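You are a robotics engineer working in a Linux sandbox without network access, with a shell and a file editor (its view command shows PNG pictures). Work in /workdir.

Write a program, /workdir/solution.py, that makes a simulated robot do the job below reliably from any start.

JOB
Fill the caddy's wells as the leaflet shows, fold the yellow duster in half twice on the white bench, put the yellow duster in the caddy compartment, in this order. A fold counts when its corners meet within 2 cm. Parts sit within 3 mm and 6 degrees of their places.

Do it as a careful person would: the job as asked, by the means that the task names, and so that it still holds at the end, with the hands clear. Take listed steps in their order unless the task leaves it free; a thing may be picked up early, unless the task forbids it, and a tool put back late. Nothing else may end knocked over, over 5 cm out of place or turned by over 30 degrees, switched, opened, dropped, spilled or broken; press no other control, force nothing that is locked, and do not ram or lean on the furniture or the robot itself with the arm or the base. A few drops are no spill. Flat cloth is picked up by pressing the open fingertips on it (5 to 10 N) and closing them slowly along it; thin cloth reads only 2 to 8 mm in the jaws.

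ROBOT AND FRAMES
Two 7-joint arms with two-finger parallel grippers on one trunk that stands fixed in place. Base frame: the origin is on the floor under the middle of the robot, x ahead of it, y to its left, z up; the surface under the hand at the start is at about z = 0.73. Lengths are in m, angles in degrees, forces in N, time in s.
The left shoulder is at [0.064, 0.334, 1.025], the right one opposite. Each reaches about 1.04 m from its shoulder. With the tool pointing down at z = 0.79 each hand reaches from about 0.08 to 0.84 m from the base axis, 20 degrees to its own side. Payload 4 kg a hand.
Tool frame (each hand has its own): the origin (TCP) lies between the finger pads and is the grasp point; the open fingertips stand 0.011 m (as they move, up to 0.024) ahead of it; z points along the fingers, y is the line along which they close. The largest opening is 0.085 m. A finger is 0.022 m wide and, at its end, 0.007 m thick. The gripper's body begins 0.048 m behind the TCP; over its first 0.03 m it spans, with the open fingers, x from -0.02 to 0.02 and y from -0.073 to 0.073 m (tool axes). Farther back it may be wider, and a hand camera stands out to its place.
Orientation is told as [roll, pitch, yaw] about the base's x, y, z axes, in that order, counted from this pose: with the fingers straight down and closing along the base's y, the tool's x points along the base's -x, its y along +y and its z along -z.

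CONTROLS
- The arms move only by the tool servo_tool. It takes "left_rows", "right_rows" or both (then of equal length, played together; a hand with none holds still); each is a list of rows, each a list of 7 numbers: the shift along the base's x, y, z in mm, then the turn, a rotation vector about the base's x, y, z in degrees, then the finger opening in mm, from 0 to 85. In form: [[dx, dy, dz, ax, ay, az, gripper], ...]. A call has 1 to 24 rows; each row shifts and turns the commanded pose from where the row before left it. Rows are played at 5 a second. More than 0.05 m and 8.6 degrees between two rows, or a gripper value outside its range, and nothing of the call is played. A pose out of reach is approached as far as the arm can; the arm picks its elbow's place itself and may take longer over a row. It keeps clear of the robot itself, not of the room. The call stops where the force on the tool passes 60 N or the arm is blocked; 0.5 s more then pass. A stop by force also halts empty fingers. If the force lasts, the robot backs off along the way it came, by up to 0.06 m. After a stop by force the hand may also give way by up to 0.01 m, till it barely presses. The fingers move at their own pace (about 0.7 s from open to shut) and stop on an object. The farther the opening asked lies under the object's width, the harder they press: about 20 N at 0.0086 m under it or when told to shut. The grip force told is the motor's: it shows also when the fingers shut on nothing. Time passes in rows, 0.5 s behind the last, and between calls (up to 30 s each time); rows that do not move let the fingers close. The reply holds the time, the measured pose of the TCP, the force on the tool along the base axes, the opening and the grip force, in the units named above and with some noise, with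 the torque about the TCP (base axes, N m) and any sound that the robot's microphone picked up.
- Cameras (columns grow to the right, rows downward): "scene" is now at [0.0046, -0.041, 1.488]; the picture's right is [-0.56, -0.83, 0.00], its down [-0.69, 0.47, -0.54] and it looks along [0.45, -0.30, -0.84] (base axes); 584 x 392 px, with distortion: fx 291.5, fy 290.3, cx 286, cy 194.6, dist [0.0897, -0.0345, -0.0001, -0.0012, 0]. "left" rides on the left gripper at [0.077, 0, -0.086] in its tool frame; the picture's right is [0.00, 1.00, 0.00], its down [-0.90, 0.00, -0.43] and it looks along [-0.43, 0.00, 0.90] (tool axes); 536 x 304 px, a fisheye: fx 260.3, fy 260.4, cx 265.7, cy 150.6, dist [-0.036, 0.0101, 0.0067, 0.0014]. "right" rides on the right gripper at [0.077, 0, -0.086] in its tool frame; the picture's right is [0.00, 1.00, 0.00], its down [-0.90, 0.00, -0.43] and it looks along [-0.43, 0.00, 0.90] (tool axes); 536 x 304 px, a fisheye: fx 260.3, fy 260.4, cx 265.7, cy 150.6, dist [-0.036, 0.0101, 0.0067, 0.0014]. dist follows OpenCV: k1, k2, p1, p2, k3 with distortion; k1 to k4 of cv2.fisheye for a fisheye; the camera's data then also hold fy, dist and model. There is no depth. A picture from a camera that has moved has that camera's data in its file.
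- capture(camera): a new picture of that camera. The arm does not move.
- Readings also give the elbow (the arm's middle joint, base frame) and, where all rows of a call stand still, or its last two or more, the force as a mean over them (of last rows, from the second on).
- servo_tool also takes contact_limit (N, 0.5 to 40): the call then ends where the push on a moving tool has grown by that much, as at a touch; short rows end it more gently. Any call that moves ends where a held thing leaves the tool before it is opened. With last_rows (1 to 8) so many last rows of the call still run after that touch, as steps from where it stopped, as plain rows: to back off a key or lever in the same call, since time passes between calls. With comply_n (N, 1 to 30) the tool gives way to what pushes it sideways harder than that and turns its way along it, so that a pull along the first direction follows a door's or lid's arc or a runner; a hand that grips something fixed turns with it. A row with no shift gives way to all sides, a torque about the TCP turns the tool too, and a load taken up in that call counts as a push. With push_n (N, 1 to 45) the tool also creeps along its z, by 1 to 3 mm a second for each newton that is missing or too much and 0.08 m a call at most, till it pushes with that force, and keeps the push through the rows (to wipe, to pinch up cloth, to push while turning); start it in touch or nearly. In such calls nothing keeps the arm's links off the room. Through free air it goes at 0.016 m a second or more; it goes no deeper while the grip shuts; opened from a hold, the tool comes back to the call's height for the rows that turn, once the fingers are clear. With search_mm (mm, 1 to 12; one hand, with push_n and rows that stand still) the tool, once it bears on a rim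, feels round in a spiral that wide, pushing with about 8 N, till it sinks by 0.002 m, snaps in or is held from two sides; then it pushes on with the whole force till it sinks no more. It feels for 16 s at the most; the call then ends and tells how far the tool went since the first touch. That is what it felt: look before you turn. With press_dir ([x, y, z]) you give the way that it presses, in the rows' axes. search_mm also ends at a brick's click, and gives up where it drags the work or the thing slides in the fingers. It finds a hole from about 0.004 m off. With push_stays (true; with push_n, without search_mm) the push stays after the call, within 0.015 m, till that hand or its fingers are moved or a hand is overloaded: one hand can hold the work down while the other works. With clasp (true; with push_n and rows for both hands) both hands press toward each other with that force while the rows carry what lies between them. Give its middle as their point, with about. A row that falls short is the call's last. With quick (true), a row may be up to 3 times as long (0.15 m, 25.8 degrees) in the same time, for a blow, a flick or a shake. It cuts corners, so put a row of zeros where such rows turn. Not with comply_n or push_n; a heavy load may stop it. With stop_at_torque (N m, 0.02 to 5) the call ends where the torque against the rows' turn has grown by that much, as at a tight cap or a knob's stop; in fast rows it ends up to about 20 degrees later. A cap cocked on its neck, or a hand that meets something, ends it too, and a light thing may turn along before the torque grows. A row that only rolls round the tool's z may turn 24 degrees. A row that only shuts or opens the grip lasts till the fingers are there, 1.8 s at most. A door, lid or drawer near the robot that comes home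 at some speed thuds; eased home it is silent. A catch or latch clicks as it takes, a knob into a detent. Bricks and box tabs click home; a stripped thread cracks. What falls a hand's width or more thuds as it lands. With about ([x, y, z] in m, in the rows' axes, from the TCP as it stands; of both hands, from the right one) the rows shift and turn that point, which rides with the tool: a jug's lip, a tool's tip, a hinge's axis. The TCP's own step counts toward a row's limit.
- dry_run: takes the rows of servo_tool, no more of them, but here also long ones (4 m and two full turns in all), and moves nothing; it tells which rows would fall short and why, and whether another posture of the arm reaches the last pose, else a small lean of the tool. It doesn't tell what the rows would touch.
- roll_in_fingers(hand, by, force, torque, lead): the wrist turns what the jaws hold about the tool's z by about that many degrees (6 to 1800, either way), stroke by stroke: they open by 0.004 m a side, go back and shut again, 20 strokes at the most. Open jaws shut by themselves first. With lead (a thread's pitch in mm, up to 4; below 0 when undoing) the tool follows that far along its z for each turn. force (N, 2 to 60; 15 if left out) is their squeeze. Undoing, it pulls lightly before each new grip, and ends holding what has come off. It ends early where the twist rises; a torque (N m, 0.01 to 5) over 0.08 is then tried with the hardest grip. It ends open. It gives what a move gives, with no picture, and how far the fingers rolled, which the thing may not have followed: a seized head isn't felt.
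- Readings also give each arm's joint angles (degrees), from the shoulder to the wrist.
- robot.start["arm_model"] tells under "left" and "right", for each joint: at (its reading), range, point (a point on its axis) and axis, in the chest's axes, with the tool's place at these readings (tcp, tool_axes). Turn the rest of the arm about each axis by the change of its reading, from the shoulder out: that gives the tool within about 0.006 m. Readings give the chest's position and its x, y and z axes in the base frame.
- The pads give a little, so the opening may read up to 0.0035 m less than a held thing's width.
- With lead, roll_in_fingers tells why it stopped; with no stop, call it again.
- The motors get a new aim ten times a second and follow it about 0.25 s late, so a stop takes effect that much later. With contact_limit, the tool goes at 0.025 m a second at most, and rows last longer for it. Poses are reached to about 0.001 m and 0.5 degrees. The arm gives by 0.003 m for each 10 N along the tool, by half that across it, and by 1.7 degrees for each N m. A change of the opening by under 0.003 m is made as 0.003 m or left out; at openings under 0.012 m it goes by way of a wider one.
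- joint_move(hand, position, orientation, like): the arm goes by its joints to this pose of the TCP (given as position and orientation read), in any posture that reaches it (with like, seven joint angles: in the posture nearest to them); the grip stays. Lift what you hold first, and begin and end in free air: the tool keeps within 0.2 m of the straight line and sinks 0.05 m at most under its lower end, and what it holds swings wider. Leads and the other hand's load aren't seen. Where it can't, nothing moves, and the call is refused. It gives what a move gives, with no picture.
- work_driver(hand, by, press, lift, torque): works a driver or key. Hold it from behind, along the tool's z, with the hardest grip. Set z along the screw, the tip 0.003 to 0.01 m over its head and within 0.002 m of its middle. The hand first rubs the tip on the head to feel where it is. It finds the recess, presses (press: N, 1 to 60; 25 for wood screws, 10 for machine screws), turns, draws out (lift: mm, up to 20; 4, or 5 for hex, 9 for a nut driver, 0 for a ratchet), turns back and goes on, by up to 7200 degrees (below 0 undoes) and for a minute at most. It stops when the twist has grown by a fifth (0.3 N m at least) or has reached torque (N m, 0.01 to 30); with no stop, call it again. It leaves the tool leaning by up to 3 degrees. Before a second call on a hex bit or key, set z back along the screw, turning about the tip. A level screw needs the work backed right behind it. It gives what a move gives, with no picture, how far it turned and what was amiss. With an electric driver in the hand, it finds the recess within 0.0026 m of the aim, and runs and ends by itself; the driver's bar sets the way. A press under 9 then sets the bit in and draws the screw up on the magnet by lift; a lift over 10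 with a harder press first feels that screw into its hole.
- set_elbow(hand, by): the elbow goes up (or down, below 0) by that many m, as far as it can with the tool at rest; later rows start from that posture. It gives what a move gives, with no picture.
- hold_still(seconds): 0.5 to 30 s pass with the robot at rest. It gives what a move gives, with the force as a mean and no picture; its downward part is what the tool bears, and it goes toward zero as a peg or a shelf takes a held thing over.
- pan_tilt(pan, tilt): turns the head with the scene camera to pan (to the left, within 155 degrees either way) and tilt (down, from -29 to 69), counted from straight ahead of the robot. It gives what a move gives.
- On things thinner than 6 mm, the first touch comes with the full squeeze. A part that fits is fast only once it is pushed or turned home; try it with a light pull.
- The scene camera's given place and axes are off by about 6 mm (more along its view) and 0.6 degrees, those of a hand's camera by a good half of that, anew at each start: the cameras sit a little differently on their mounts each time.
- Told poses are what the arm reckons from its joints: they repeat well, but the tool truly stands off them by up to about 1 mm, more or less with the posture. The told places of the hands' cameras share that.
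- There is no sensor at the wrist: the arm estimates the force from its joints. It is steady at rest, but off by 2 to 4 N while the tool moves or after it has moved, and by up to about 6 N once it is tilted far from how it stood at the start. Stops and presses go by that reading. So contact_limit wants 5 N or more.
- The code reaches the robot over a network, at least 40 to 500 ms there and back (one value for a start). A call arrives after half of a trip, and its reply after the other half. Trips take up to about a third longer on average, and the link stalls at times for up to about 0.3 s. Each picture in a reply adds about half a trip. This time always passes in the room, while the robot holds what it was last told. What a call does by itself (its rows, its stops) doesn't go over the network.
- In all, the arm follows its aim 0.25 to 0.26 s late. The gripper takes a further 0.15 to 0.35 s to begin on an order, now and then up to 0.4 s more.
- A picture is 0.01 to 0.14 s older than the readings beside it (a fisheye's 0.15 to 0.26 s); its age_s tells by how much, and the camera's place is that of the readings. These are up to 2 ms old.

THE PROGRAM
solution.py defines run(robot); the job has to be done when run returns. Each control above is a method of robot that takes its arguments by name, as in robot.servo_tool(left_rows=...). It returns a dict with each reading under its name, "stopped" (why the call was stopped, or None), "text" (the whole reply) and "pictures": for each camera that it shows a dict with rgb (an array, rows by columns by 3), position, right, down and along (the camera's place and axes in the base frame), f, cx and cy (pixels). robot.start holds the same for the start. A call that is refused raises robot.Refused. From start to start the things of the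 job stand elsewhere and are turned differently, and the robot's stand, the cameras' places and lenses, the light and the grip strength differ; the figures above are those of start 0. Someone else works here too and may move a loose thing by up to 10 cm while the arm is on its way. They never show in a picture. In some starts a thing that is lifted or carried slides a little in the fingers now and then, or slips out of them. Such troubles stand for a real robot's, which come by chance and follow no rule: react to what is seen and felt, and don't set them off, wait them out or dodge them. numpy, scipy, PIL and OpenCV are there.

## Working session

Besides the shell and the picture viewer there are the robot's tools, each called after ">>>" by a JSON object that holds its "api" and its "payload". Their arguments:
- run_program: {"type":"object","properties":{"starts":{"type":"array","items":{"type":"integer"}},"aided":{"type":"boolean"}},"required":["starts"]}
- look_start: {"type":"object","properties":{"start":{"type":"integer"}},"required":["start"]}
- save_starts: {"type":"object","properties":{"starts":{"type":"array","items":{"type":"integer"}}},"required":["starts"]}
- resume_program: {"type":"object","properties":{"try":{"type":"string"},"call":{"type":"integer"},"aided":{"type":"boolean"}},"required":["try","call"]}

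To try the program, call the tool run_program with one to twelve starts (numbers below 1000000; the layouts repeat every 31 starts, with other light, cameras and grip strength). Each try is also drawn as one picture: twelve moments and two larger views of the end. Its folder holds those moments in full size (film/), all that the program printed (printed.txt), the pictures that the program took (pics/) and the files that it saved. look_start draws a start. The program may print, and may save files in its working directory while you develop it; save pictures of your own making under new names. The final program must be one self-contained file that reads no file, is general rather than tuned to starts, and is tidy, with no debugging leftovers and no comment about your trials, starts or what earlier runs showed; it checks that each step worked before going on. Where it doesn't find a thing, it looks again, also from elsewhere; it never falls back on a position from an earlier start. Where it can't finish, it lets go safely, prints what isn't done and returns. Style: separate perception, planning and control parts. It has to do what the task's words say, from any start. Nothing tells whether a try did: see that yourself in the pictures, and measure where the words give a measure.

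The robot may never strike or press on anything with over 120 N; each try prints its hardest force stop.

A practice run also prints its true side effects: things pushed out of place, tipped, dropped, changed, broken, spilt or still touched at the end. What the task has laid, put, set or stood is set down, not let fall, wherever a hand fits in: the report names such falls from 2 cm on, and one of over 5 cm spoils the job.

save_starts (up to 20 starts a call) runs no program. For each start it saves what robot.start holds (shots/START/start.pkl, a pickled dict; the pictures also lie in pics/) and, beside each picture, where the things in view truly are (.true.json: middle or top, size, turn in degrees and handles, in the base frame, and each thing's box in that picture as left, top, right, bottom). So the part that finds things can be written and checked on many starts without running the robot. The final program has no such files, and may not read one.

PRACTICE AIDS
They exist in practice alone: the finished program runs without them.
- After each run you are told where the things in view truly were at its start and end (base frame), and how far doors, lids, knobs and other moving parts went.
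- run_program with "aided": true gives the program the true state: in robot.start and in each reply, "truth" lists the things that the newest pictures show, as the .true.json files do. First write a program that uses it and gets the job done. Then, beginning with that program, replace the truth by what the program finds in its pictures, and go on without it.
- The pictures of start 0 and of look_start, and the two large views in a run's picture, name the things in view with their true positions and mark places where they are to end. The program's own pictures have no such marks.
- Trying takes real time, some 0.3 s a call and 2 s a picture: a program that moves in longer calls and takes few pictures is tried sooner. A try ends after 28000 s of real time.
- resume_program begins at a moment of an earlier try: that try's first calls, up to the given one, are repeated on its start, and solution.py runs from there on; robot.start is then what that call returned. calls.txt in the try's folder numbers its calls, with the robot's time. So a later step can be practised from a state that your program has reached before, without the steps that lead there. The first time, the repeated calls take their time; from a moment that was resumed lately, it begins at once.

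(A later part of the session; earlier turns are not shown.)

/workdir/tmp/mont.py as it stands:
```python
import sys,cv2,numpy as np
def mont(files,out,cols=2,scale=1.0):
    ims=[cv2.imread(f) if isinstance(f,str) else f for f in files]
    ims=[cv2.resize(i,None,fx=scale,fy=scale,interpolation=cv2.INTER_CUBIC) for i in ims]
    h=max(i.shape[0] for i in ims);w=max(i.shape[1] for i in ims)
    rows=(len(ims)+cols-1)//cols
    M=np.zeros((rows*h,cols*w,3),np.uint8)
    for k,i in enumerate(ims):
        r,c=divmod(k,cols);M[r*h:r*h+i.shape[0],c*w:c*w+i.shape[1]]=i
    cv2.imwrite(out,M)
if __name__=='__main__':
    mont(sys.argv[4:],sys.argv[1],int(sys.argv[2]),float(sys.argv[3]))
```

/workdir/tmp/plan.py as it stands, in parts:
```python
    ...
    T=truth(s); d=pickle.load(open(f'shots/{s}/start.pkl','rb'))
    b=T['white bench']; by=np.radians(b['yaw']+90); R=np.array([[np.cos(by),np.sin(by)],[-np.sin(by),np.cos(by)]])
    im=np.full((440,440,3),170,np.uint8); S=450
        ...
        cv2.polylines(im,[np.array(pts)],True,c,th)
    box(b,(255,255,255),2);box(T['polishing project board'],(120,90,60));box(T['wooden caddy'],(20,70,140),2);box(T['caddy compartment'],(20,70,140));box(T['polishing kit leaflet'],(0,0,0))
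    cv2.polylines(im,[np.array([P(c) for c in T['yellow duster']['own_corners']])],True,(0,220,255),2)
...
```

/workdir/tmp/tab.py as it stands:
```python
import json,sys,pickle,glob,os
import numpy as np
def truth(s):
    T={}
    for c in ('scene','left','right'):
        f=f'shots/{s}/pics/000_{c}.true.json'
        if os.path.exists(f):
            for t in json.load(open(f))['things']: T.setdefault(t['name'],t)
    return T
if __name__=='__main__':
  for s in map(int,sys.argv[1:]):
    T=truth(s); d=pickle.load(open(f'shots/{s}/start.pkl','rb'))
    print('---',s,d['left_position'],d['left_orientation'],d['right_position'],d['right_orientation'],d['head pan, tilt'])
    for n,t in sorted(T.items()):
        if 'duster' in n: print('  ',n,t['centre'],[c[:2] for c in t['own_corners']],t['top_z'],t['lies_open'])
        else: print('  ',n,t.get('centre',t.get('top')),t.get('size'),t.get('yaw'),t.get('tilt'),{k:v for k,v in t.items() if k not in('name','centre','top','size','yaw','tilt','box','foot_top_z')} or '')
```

View /workdir/tmp/a.png

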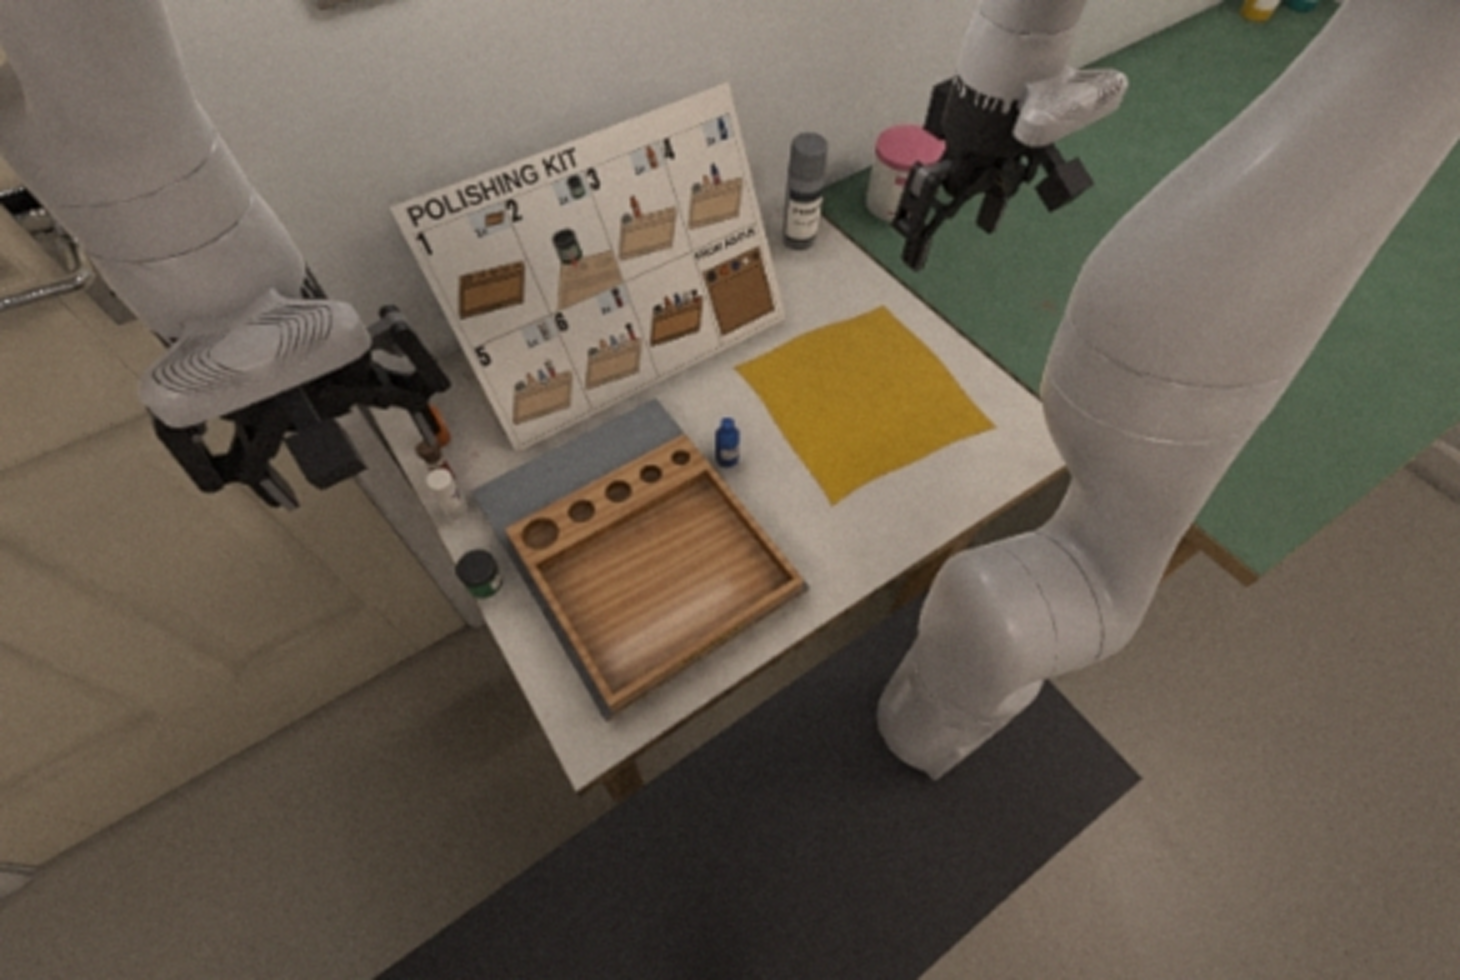

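View /workdir/tmp/b.png

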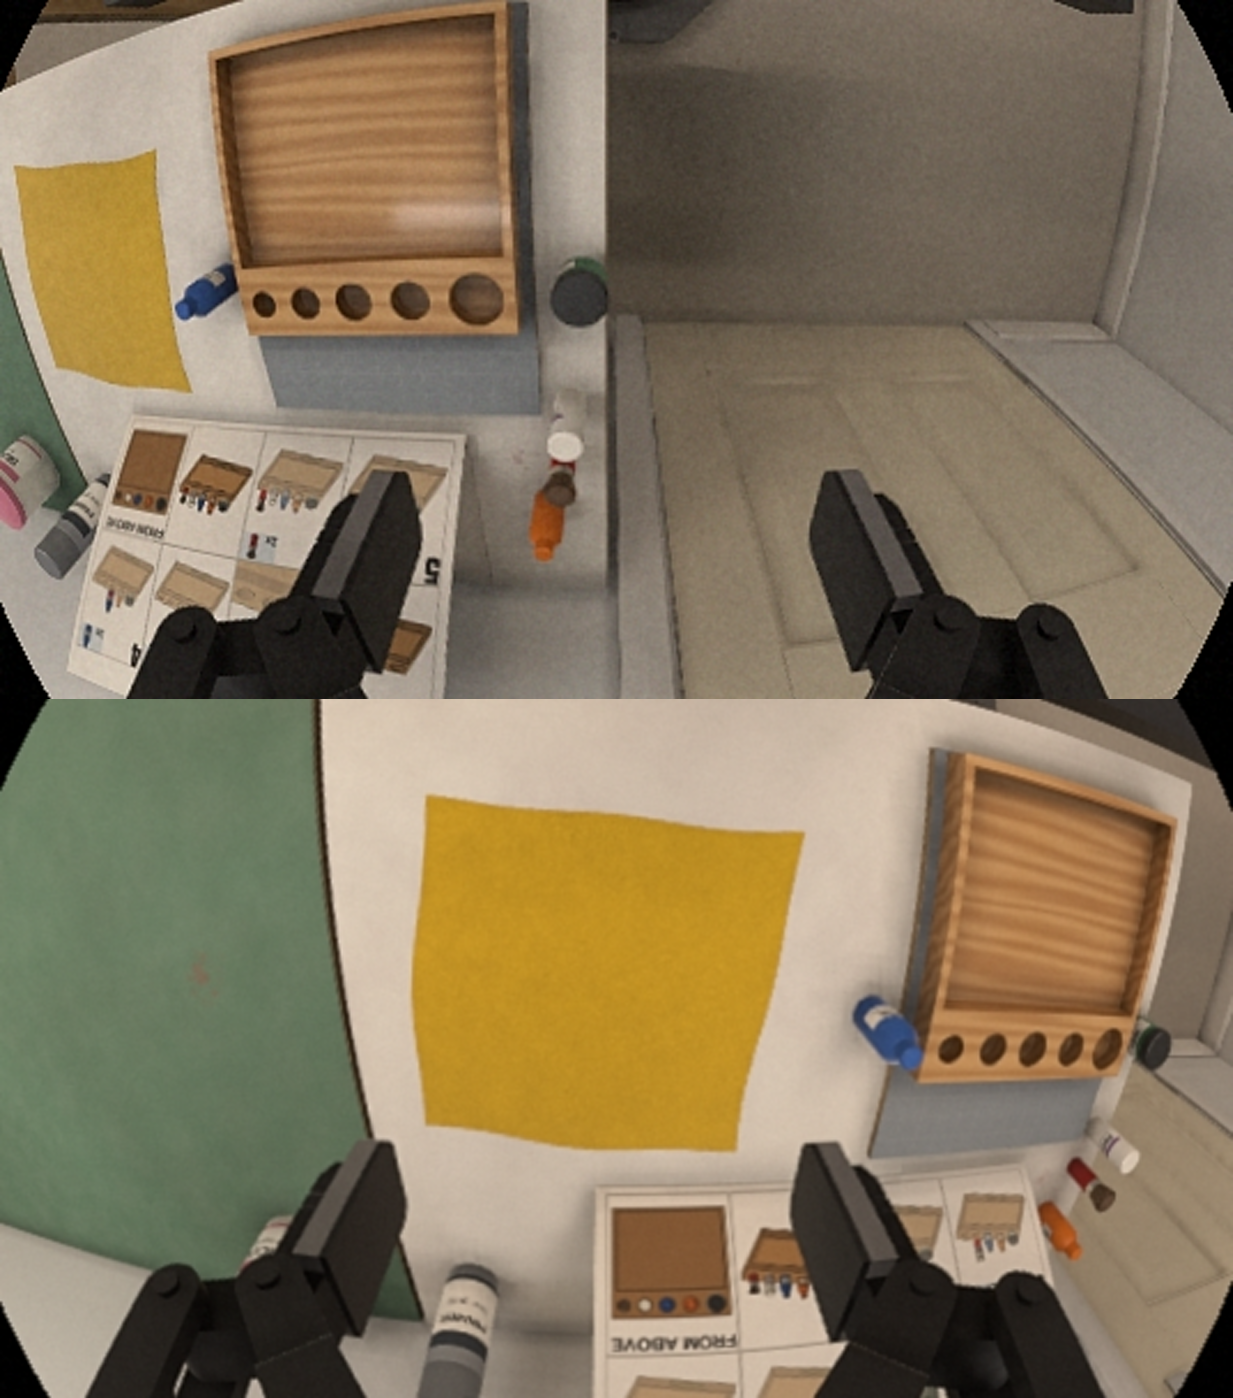

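```bash
cd /workdir; sed -i "s/;box(T\['polishing kit leaflet'\],(0,0,0))/\n    if 'polishing kit leaflet' in T: box(T['polishing kit leaflet'],(0,0,0))/" tmp/plan.py; python3 tmp/plan.py | tail -17
```

```text
8 [0.653, 0.049, 0.73] -45.0 caddy [0.442, 0.046, 0.752] -43.0 0 [] [] 1.0 0.731 []
9 [0.497, -0.327, 0.73] -90.0 caddy [0.359, -0.147, 0.752] -90.0 0 [] [] 1.0 0.731 []
10 [0.689, 0.085, 0.73] -45.0 caddy [0.483, 0.09, 0.752] 137.0 0 [] [] 1.0 0.731 ['light switch rocker']
11 [0.689, 0.014, 0.73] -45.0 caddy [0.47, 0.041, 0.752] -47.0 0 [] [] 1.0 0.731 ['door lever']
12 [0.497, -0.377, 0.73] -90.0 caddy [0.361, -0.156, 0.752] -86.0 0 [] [] 1.0 0.731 ['door lever']
13 [0.689, -0.057, 0.73] -45.0 caddy [0.457, -0.042, 0.752] -37.0 0 [] [] 1.0 0.731 ['door lever']
14 [0.689, -0.057, 0.73] -45.0 caddy [0.464, -0.027, 0.752] -45.0 0 [] [] 1.0 0.731 ['door lever']
15 [0.497, -0.327, 0.73] -90.0 caddy [0.359, -0.147, 0.752] -90.0 0 [] [] 1.0 0.731 []
16 [0.724, 0.049, 0.73] -45.0 caddy [0.482, 0.051, 0.752] -49.0 0 ['white90'] [] 1.0 0.731 []
17 [0.497, -0.377, 0.73] -90.0 caddy [0.36, -0.212, 0.752] -87.0 0 [] [] 1.0 0.731 ['door lever', 'light switch rocker']
18 [0.653, 0.049, 0.73] -45.0 caddy [0.409, 0.07, 0.752] -46.0 0 [] [('green', 2)] 1.0 0.731 ['door lever']
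19 [0.689, 0.014, 0.73] -45.0 caddy [0.511, -0.021, 0.752] 147.0 0 [] [] 1.0 0.731 []
20 [0.689, -0.057, 0.73] -45.0 caddy [0.439, -0.015, 0.752] -43.0 0 ['blue90'] [] 1.0 0.731 ['door lever', 'light switch rocker']
21 [0.653, 0.049, 0.73] -45.0 caddy [0.413, 0.077, 0.752] -45.0 0 [] [('white', 1)] 1.0 0.731 ['door lever']
22 [0.653, 0.049, 0.73] -45.0 caddy [0.43, 0.06, 0.752] -44.0 0 [] [] 1.0 0.731 ['door lever']
23 [0.653, 0.049, 0.73] -45.0 caddy [0.429, 0.079, 0.752] -45.0 0 [] [('blue', 2)] 1.0 0.731 ['door lever', 'light switch rocker']
24 [0.653, 0.049, 0.73] -45.0 caddy [0.407, 0.102, 0.752] -139.0 0 [] [] 1.0 0.731 ['door lever']Traceback (most recent call last):
  File "/workdir/tmp/plan.py", line 17, in <module>
    box(b,(255,255,255),2);box(T['polishing project board'],(120,90,60));box(T['wooden caddy'],(20,70,140),2);box(T['caddy compartment'],(20,70,140))
                               ~^^^^^^^^^^^^^^^^^^^^^^^^^^^
KeyError: 'polishing project board'
```

```bash
cd /workdir; sed -i "s/;box(T\['polishing project board'\],(120,90,60))/;('polishing project board' in T) and box(T['polishing project board'],(120,90,60))/" tmp/plan.py; python3 tmp/plan.py | tail -7 && ls -la tmp/*.png
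```

```text
24 [0.653, 0.049, 0.73] -45.0 caddy [0.407, 0.102, 0.752] -139.0 0 [] [] 1.0 0.731 ['door lever']
25 [0.497, -0.377, 0.73] -90.0 caddy [0.359, -0.197, 0.752] -90.0 0 [] [] 1.0 0.731 ['door', 'door lever']
26 [0.724, 0.049, 0.73] -45.0 caddy [0.499, 0.079, 0.752] -45.0 0 ['orange90'] [] 1.0 0.731 ['door lever']
27 [0.497, -0.327, 0.73] -90.0 caddy [0.359, -0.147, 0.752] -90.0 0 ['green17'] [('red', 4)] 1.0 0.731 ['door lever', 'light switch rocker']
28 [0.653, 0.12, 0.73] -45.0 caddy [0.418, 0.131, 0.752] -135.0 0 [] [] 1.0 0.731 ['door lever', 'light switch rocker']
29 [0.653, 0.049, 0.73] -45.0 caddy [0.426, 0.068, 0.752] -44.0 0 [] [] 1.0 0.731 ['door lever']
30 [0.497, -0.327, 0.73] -90.0 caddy [0.359, -0.147, 0.752] -90.0 0 [] [] 1.0 0.731 []
-rw-r--r-- 1 agent agent  184540 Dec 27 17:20 tmp/a.png
-rw-r--r-- 1 agent agent  174843 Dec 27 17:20 tmp/b.png
-rw-r--r-- 1 agent agent 2953476 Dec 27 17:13 tmp/c.png
```

View /workdir/tmp/a.png

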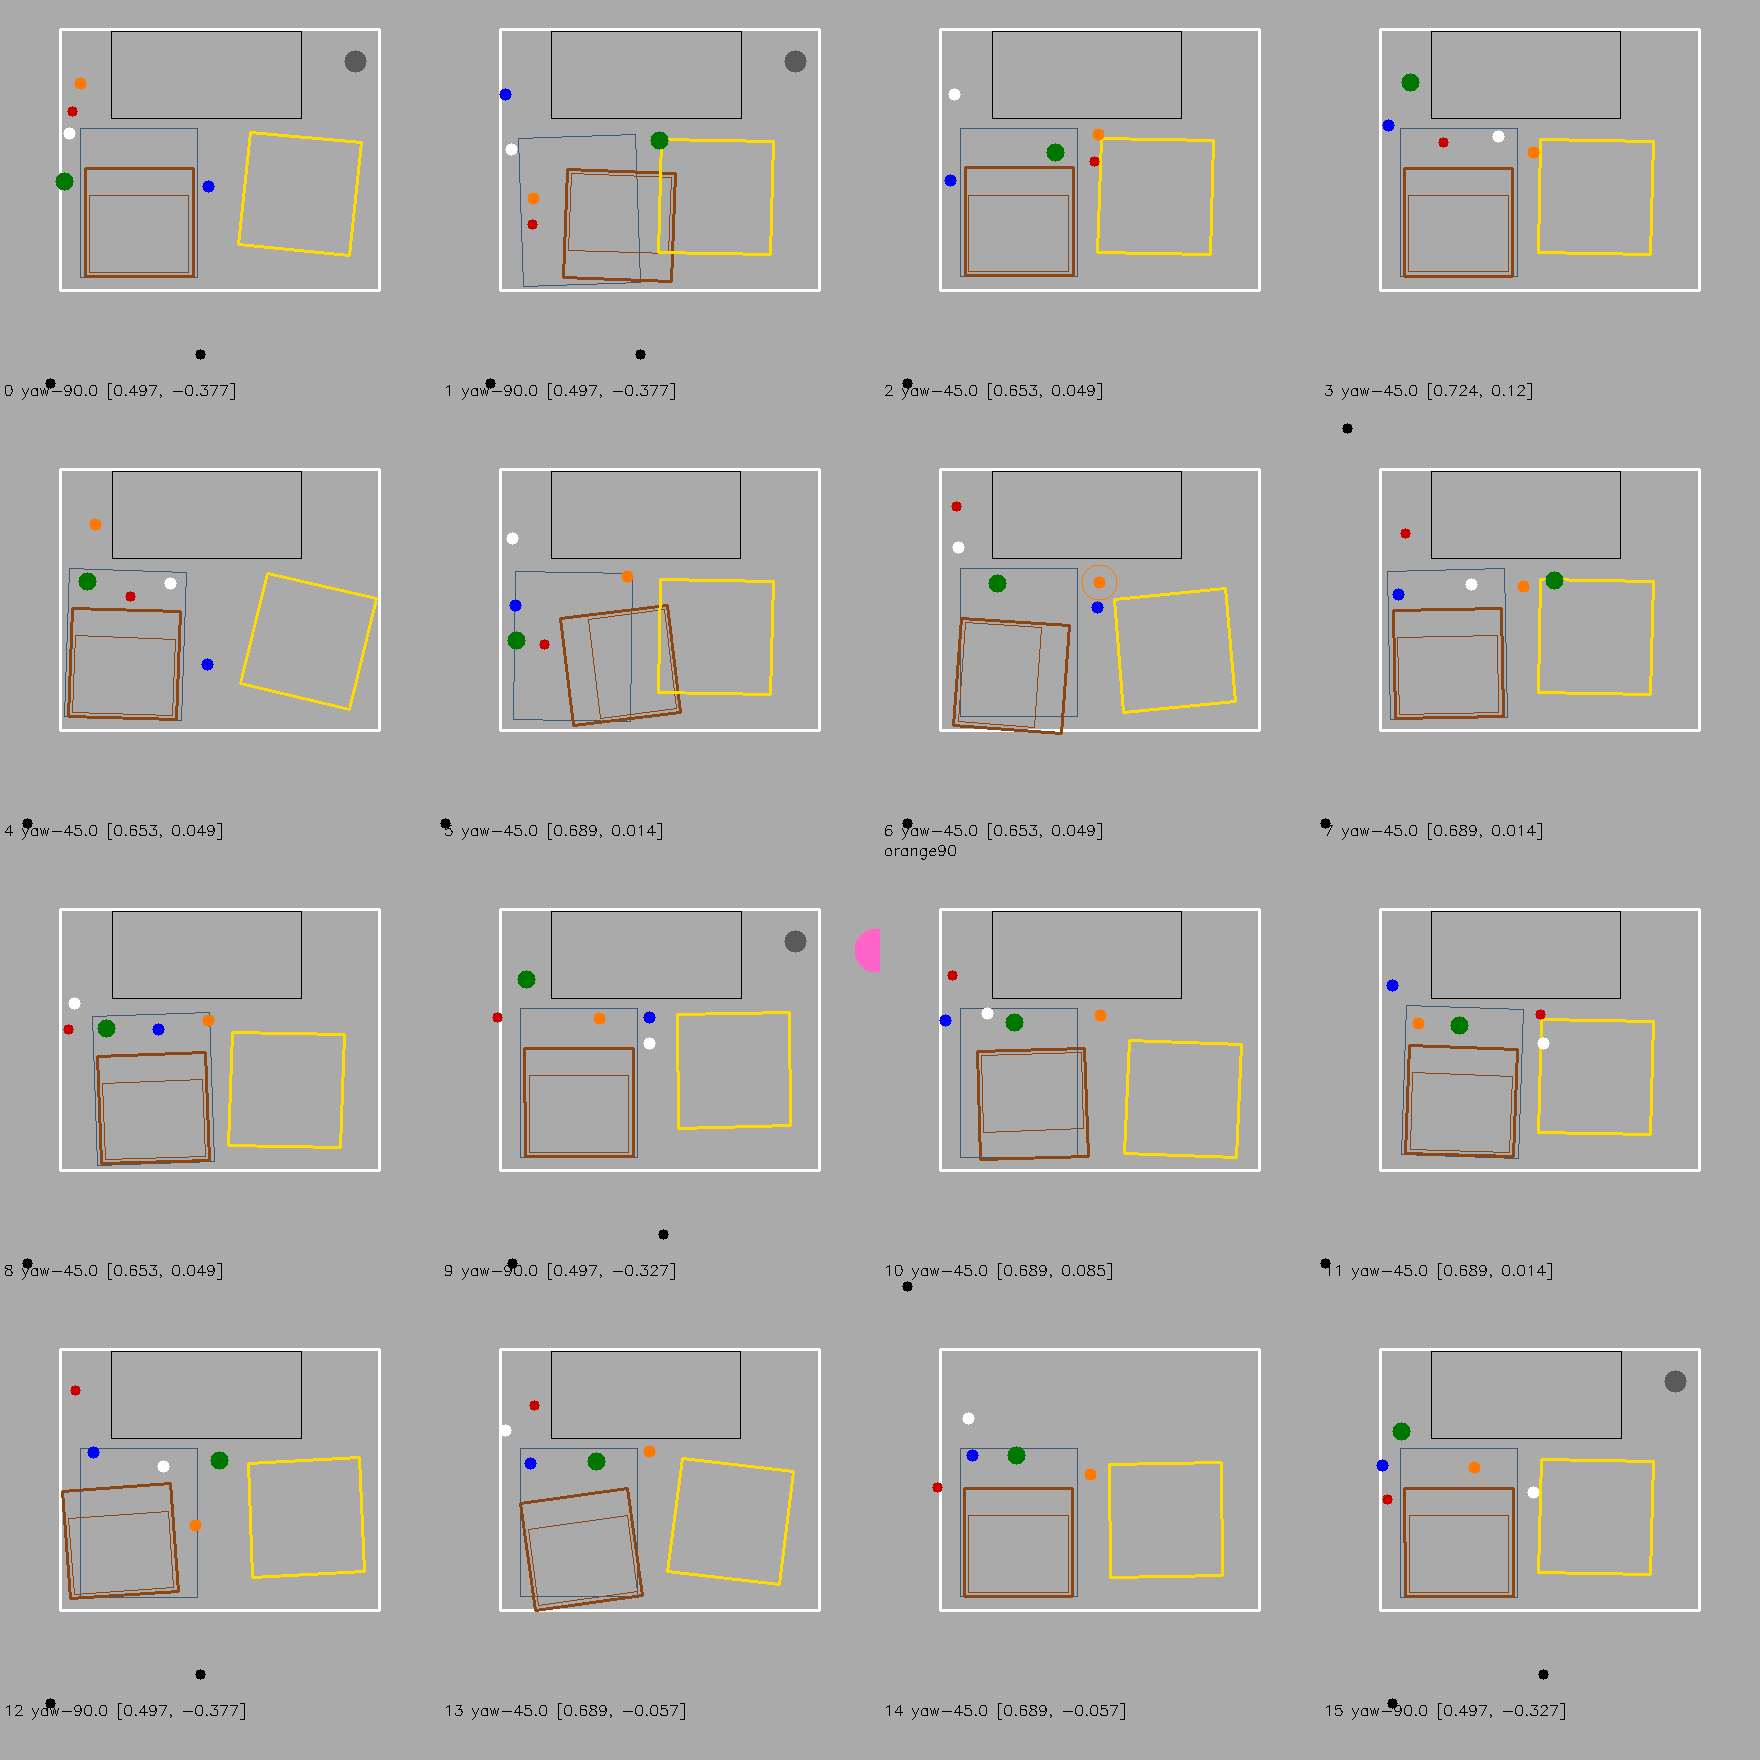

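View /workdir/tmp/b.png

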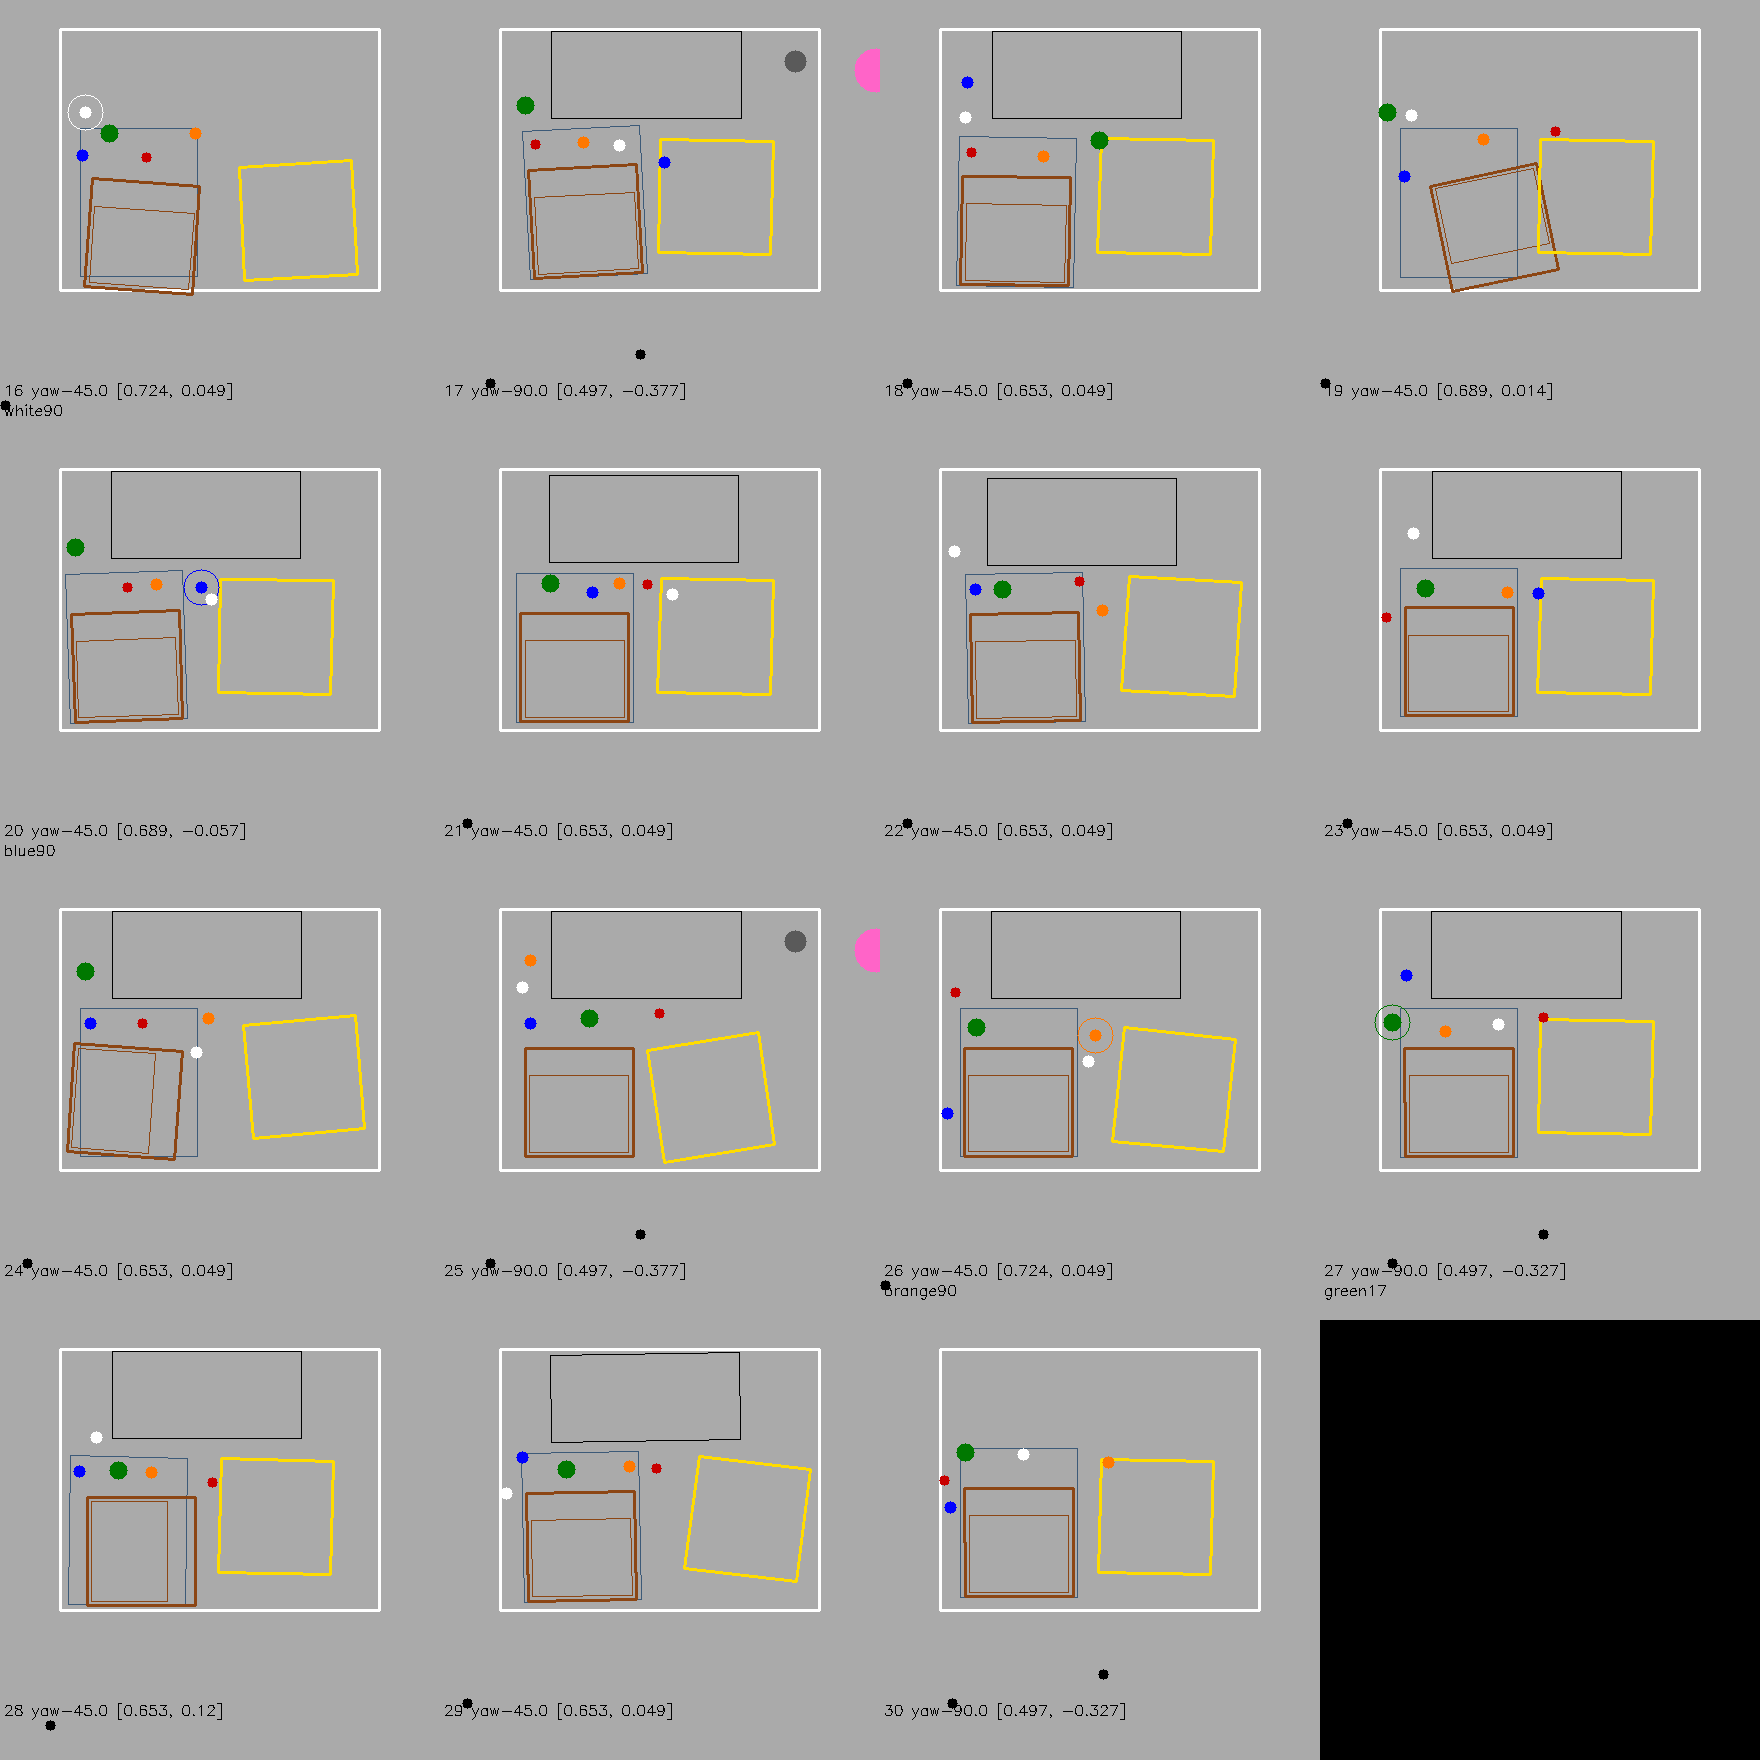

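```bash
cd /workdir; cat > tmp/cam.py <<'E'
import numpy as np,cv2,json
class Cam:
    def __init__(s,p):
        s.rgb=p.get('rgb'); s.c=np.array(p['position'],float)
        R=np.array([p['right'],p['down'],p['along']],float); U,_,V=np.linalg.svd(R); s.R=U@V
        s.f=np.array([p['f'],p.get('fy',p['f'])]); s.pp=np.array([p['cx'],p['cy']]); s.d=np.array(p.get('dist',[0]*5),float); s.fish=p.get('model')=='fisheye'
    def project(s,P):
        q=(np.asarray(P,float)-s.c)@s.R.T; x,y,z=q[...,0],q[...,1],q[...,2]
        if s.fish:
            r=np.hypot(x,y)+1e-12; t=np.arctan2(r,z); t2=t*t; k=s.d
            td=t*(1+t2*(k[0]+t2*(k[1]+t2*(k[2]+t2*k[3])))); u,v=x/r*td,y/r*td
        else:
            x=x/z;y=y/z;r2=x*x+y*y;k1,k2,p1,p2,k3=s.d; g=1+r2*(k1+r2*(k2+r2*k3))
            u=x*g+2*p1*x*y+p2*(r2+2*x*x); v=y*g+p1*(r2+2*y*y)+2*p2*x*y
        return np.stack([u,v],-1)*s.f+s.pp
    def warp(s,P):
        uv=s.project(P).astype(np.float32); return cv2.remap(s.rgb,uv[...,0],uv[...,1],cv2.INTER_CUBIC)
def load(png):
    p=json.load(open(png[:-4]+'.json')); p['rgb']=cv2.imread(png)[...,::-1].copy(); return Cam(p)
E
cat > tmp/leaf.py <<'E'
import sys; sys.path.insert(0,'tmp')
from tab import truth
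from cam import *
from mont import mont
ims=[]
for s in range(31):
    T=truth(s); b=T['white bench']; a=np.radians(b['yaw']+90); fw=np.array([np.cos(a),np.sin(a),0]); lf=np.array([-fw[1],fw[0],0])
    o=np.array(b['top'])+fw*(0.189-0.0965)+lf*0.03
    up=fw*np.cos(np.radians(58))+np.array([0,0,1])*np.sin(np.radians(58))
    v,u=np.mgrid[0.33:-0.02:-0.0013,0.23:-0.23:-0.0013]
    P=o+u[...,None]*lf+v[...,None]*up
    c=load(f'shots/{s}/pics/000_scene.png'); im=c.warp(P)[...,::-1].copy(); cv2.putText(im,str(s),(3,15),0,.6,(0,0,255),2); ims.append(im)
mont(ims,'tmp/a.png',5)
E
python3 tmp/leaf.py
```

```text
(no output)
```

View /workdir/tmp/a.png

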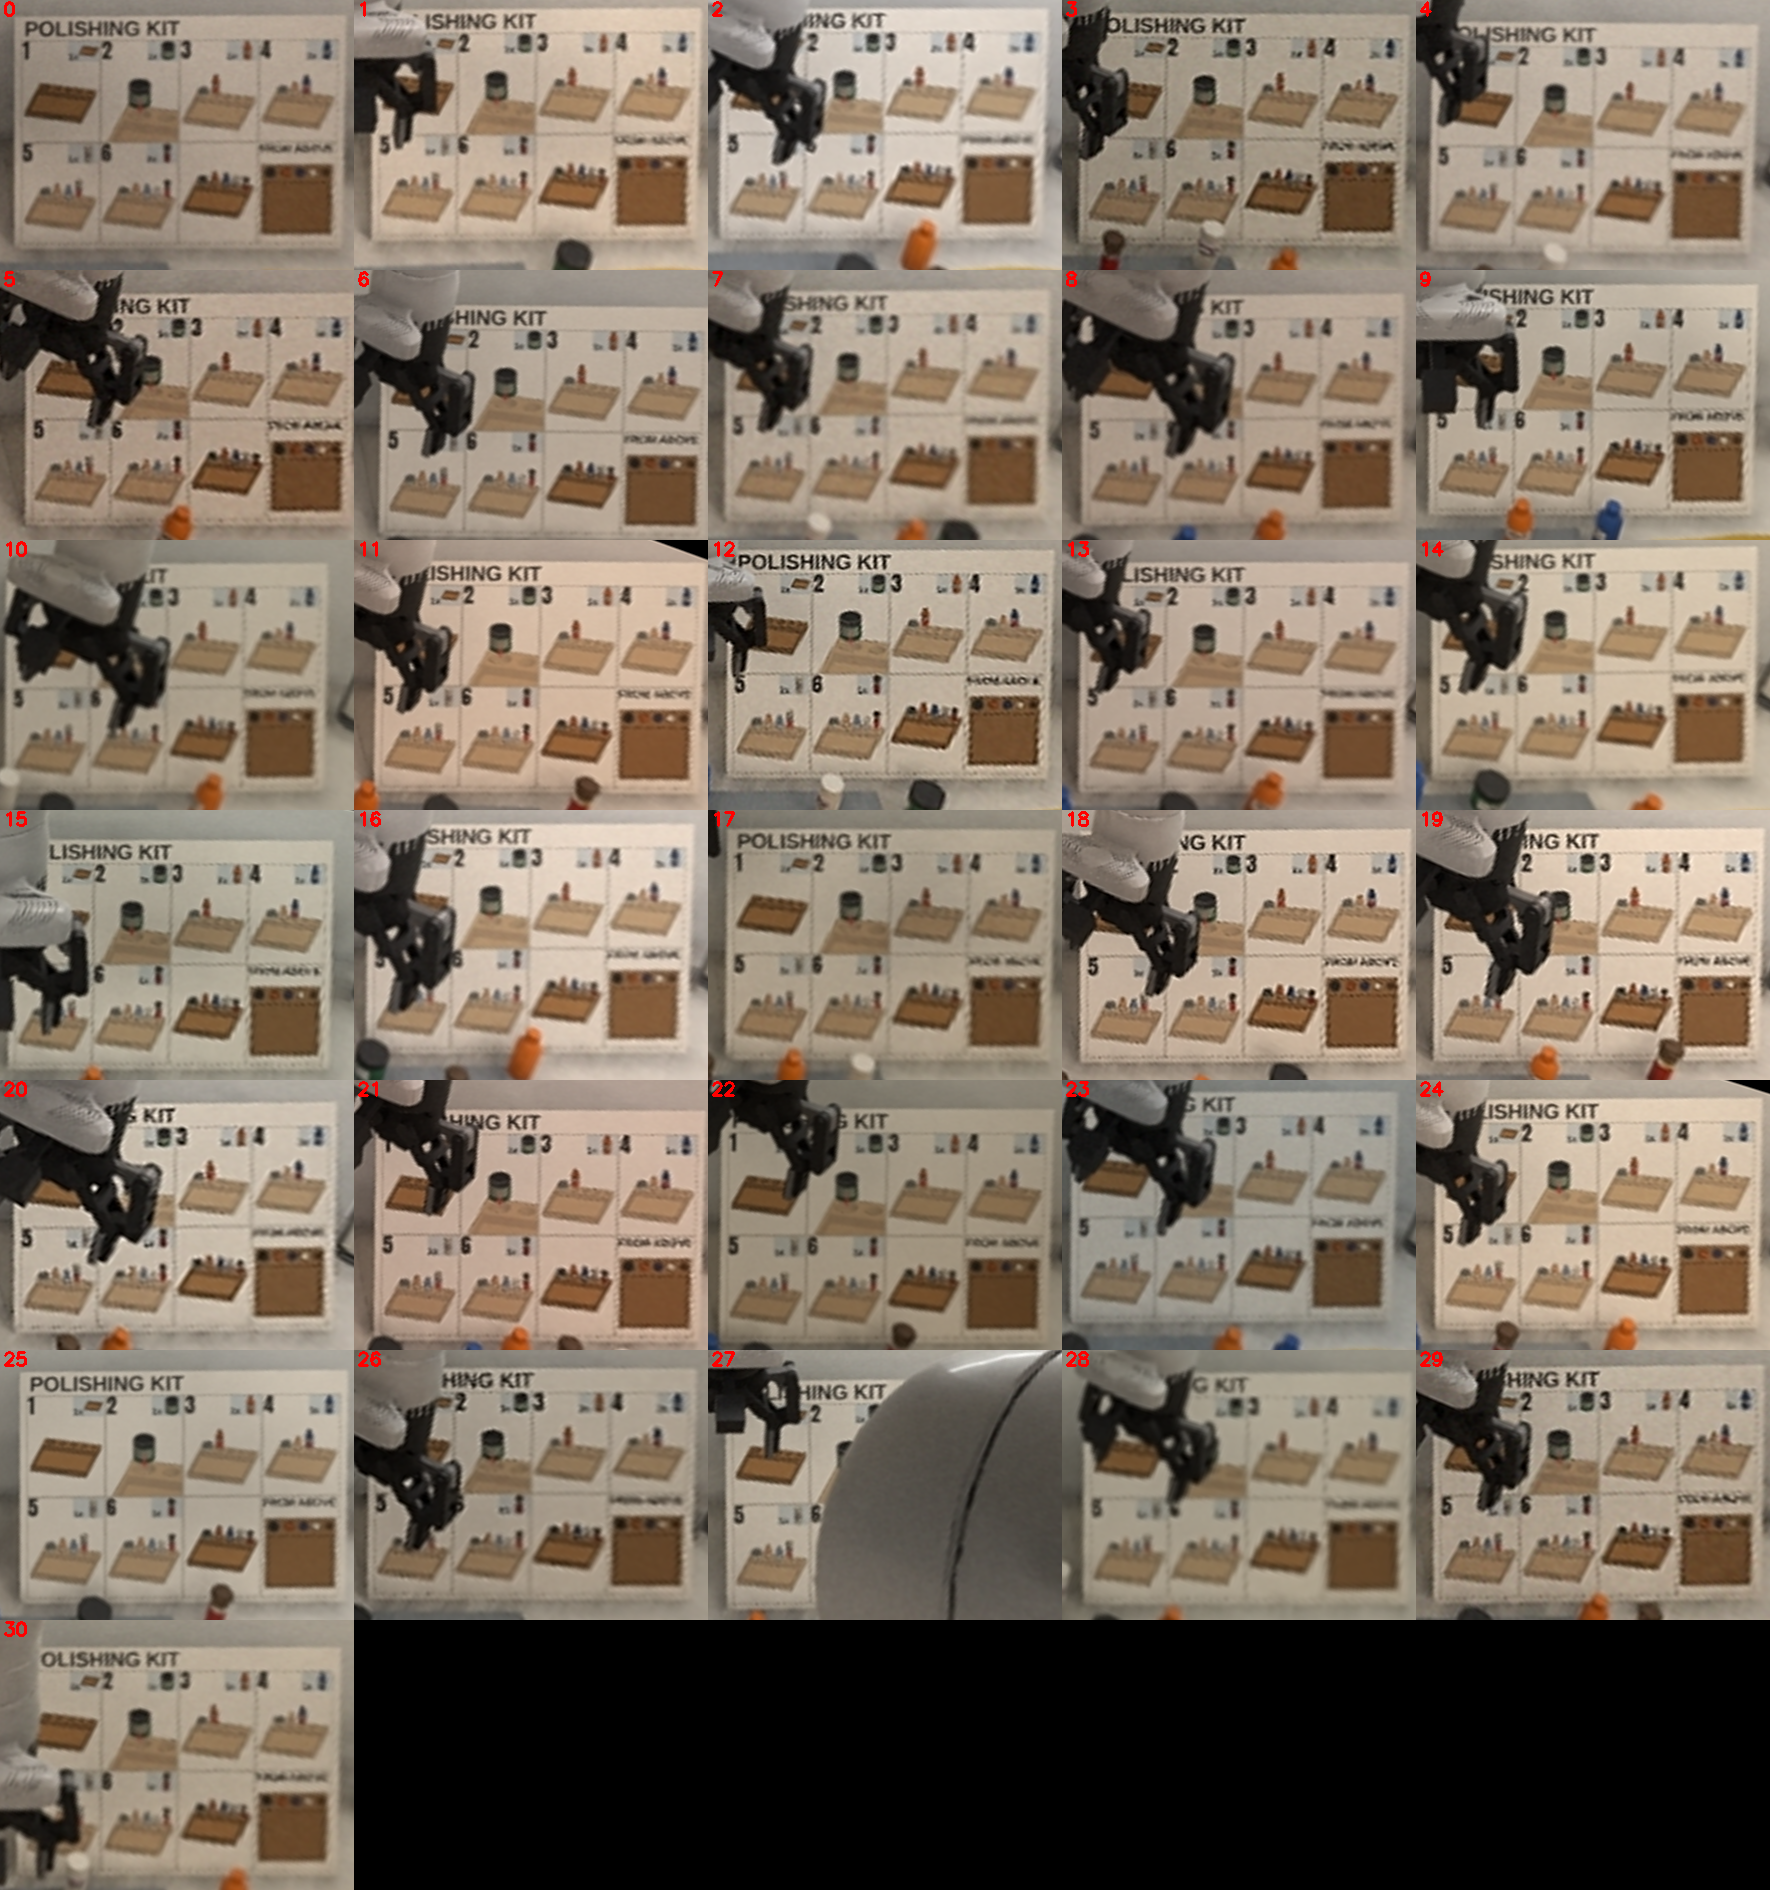

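```bash
cd /workdir; mkdir -p exp; cat > exp/base.py <<'E'
import time, numpy as np, cv2, pickle
from scipy.spatial.transform import Rotation as Rot
R0=np.diag([-1.,1.,-1.])
def rot(rpy): return Rot.from_euler('xyz',rpy,degrees=True).as_matrix()@R0
class Arm:
    def __init__(s,robot,name):
        s.r=robot; s.n=name; s.upd(robot.start); s.g=s.w*1000 if s.w<0.084 else 85; s.cp=s.p.copy(); s.cR=s.R.copy()
        if s.w<0.012: s.g=0
    def upd(s,o):
        s.o=o; s.p=np.array(o[s.n+'_position']); s.R=rot(o[s.n+'_orientation']); s.w=o[s.n+'_gripper_width']; s.f=np.array(o[s.n+'_ft_force'])
    def rows(s,way,step=0.04,ang=8,n=None):
        out=[]; p,R=s.cp,s.cR
        for q,Q in way:
            q=np.array(q,float); Q=R if Q is None else Q
            d=q-p; rv=Rot.from_matrix(Q@R.T).as_rotvec(degrees=True)
            k=n or max(1,int(np.ceil(max(np.linalg.norm(d)/step,np.linalg.norm(rv)/ang))))
            out+=[[*(d/k*1000),*(rv/k),s.g]]*k; p,R=q,Q
        s.cp,s.cR=p,R
        return [[float(x) for x in r] for r in out]
    def play(s,rows,**kw):
        for i in range(0,len(rows),24):
            o=s.r.servo_tool(**{s.n+'_rows':rows[i:i+24]},**kw); s.upd(o)
            if o['stopped'] or 'push_n' in kw: s.cp,s.cR=s.p.copy(),s.R.copy()
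            if o['stopped']: print('stopped',o['stopped']); break
        return o
    def go(s,p,R=None,g=None,step=0.04,**kw):
        if g is not None: s.g=g
        return s.play(s.rows([(p,R)],step),**kw)
    def grip(s,g,n=1,**kw):
        gs=np.linspace(s.g,g,n+1)[1:]; s.g=g
        return s.play([[0,0,0,0,0,0,float(x)] for x in gs],**kw)
    def say(s,t=''):
        print(t,s.n,'t',s.o['time'],'p',s.p,'ori',s.o[s.n+'_orientation'],'w',s.w,'gf',s.o[s.n+'_gripper_force'],'f',s.f,'q',s.o[s.n+'_joint angles'])
def truth(o): return {t['name']:t for t in o.get('truth',[])}
E
cat > exp/e1.py <<'E'
def run(robot):
    L,R=Arm(robot,'left'),Arm(robot,'right')
    print([m for m in dir(robot) if not m.startswith('_')])
    print(robot.start.keys()); print(type(robot.start['truth']), robot.start['truth'])
    t=time.time(); o=R.go([0.36,-0.35,1.03]); print(time.time()-t); print(o['text']); print(o.keys(), o['pictures'].keys())
    L.go([0.3,0.2,1.08])
    t=time.time(); o=robot.capture(camera='right'); print(time.time()-t); print(o['text']); print(o.keys())
    o=robot.dry_run(right_rows=[[600,0,0,0,0,0,85]]); print(o)
    for y in (-0.24,-0.35,-0.46):
        R.go([0.60,y,0.98],rot([0,-10,0])); robot.capture(camera='right')
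        R.go([0.56,y,0.90],rot([0,-10,0])); robot.capture(camera='right')
    R.go([0.45,-0.46,0.95],rot([0,0,0]))
    R.go([0.45,-0.2,0.90]); robot.capture(camera='right')
    R.go([0.45,-0.2,0.82]); robot.capture(camera='right')
    R.go([0.40,-0.2,0.90]); robot.capture(camera='right')
    R.go([0.55,-0.12,0.90],rot([0,0,70])); robot.capture(camera='right');R.say()
    R.go([0.55,-0.12,0.83],rot([0,0,70])); robot.capture(camera='right')
    R.go([0.45,-0.2,0.95],rot([0,0,0]))
    R.go([0.438,-0.352,0.90]); robot.capture(camera='right')
    R.go([0.438,-0.352,0.83],g=50); robot.capture(camera='right')
    R.go([0.438,-0.352,0.775]); robot.capture(camera='right')
    o=R.grip(0); print(o['text']); robot.capture(camera='right')
    R.go([0.438,-0.352,0.82]); o=robot.capture(camera='right'); print(truth(o).get('blue polish bottle'))
    R.go([0.446,-0.2,0.82]); robot.capture(camera='right'); robot.capture(camera='scene')
    R.go([0.438,-0.352,0.82])
    o=R.go([0.438,-0.352,0.77],contact_limit=6); print(o['text'])
    R.grip(50); R.go([0.438,-0.352,0.95]);R.grip(0);robot.capture(camera='right')
E
cat exp/base.py exp/e1.py > solution.py
```

```text
(no output)
```

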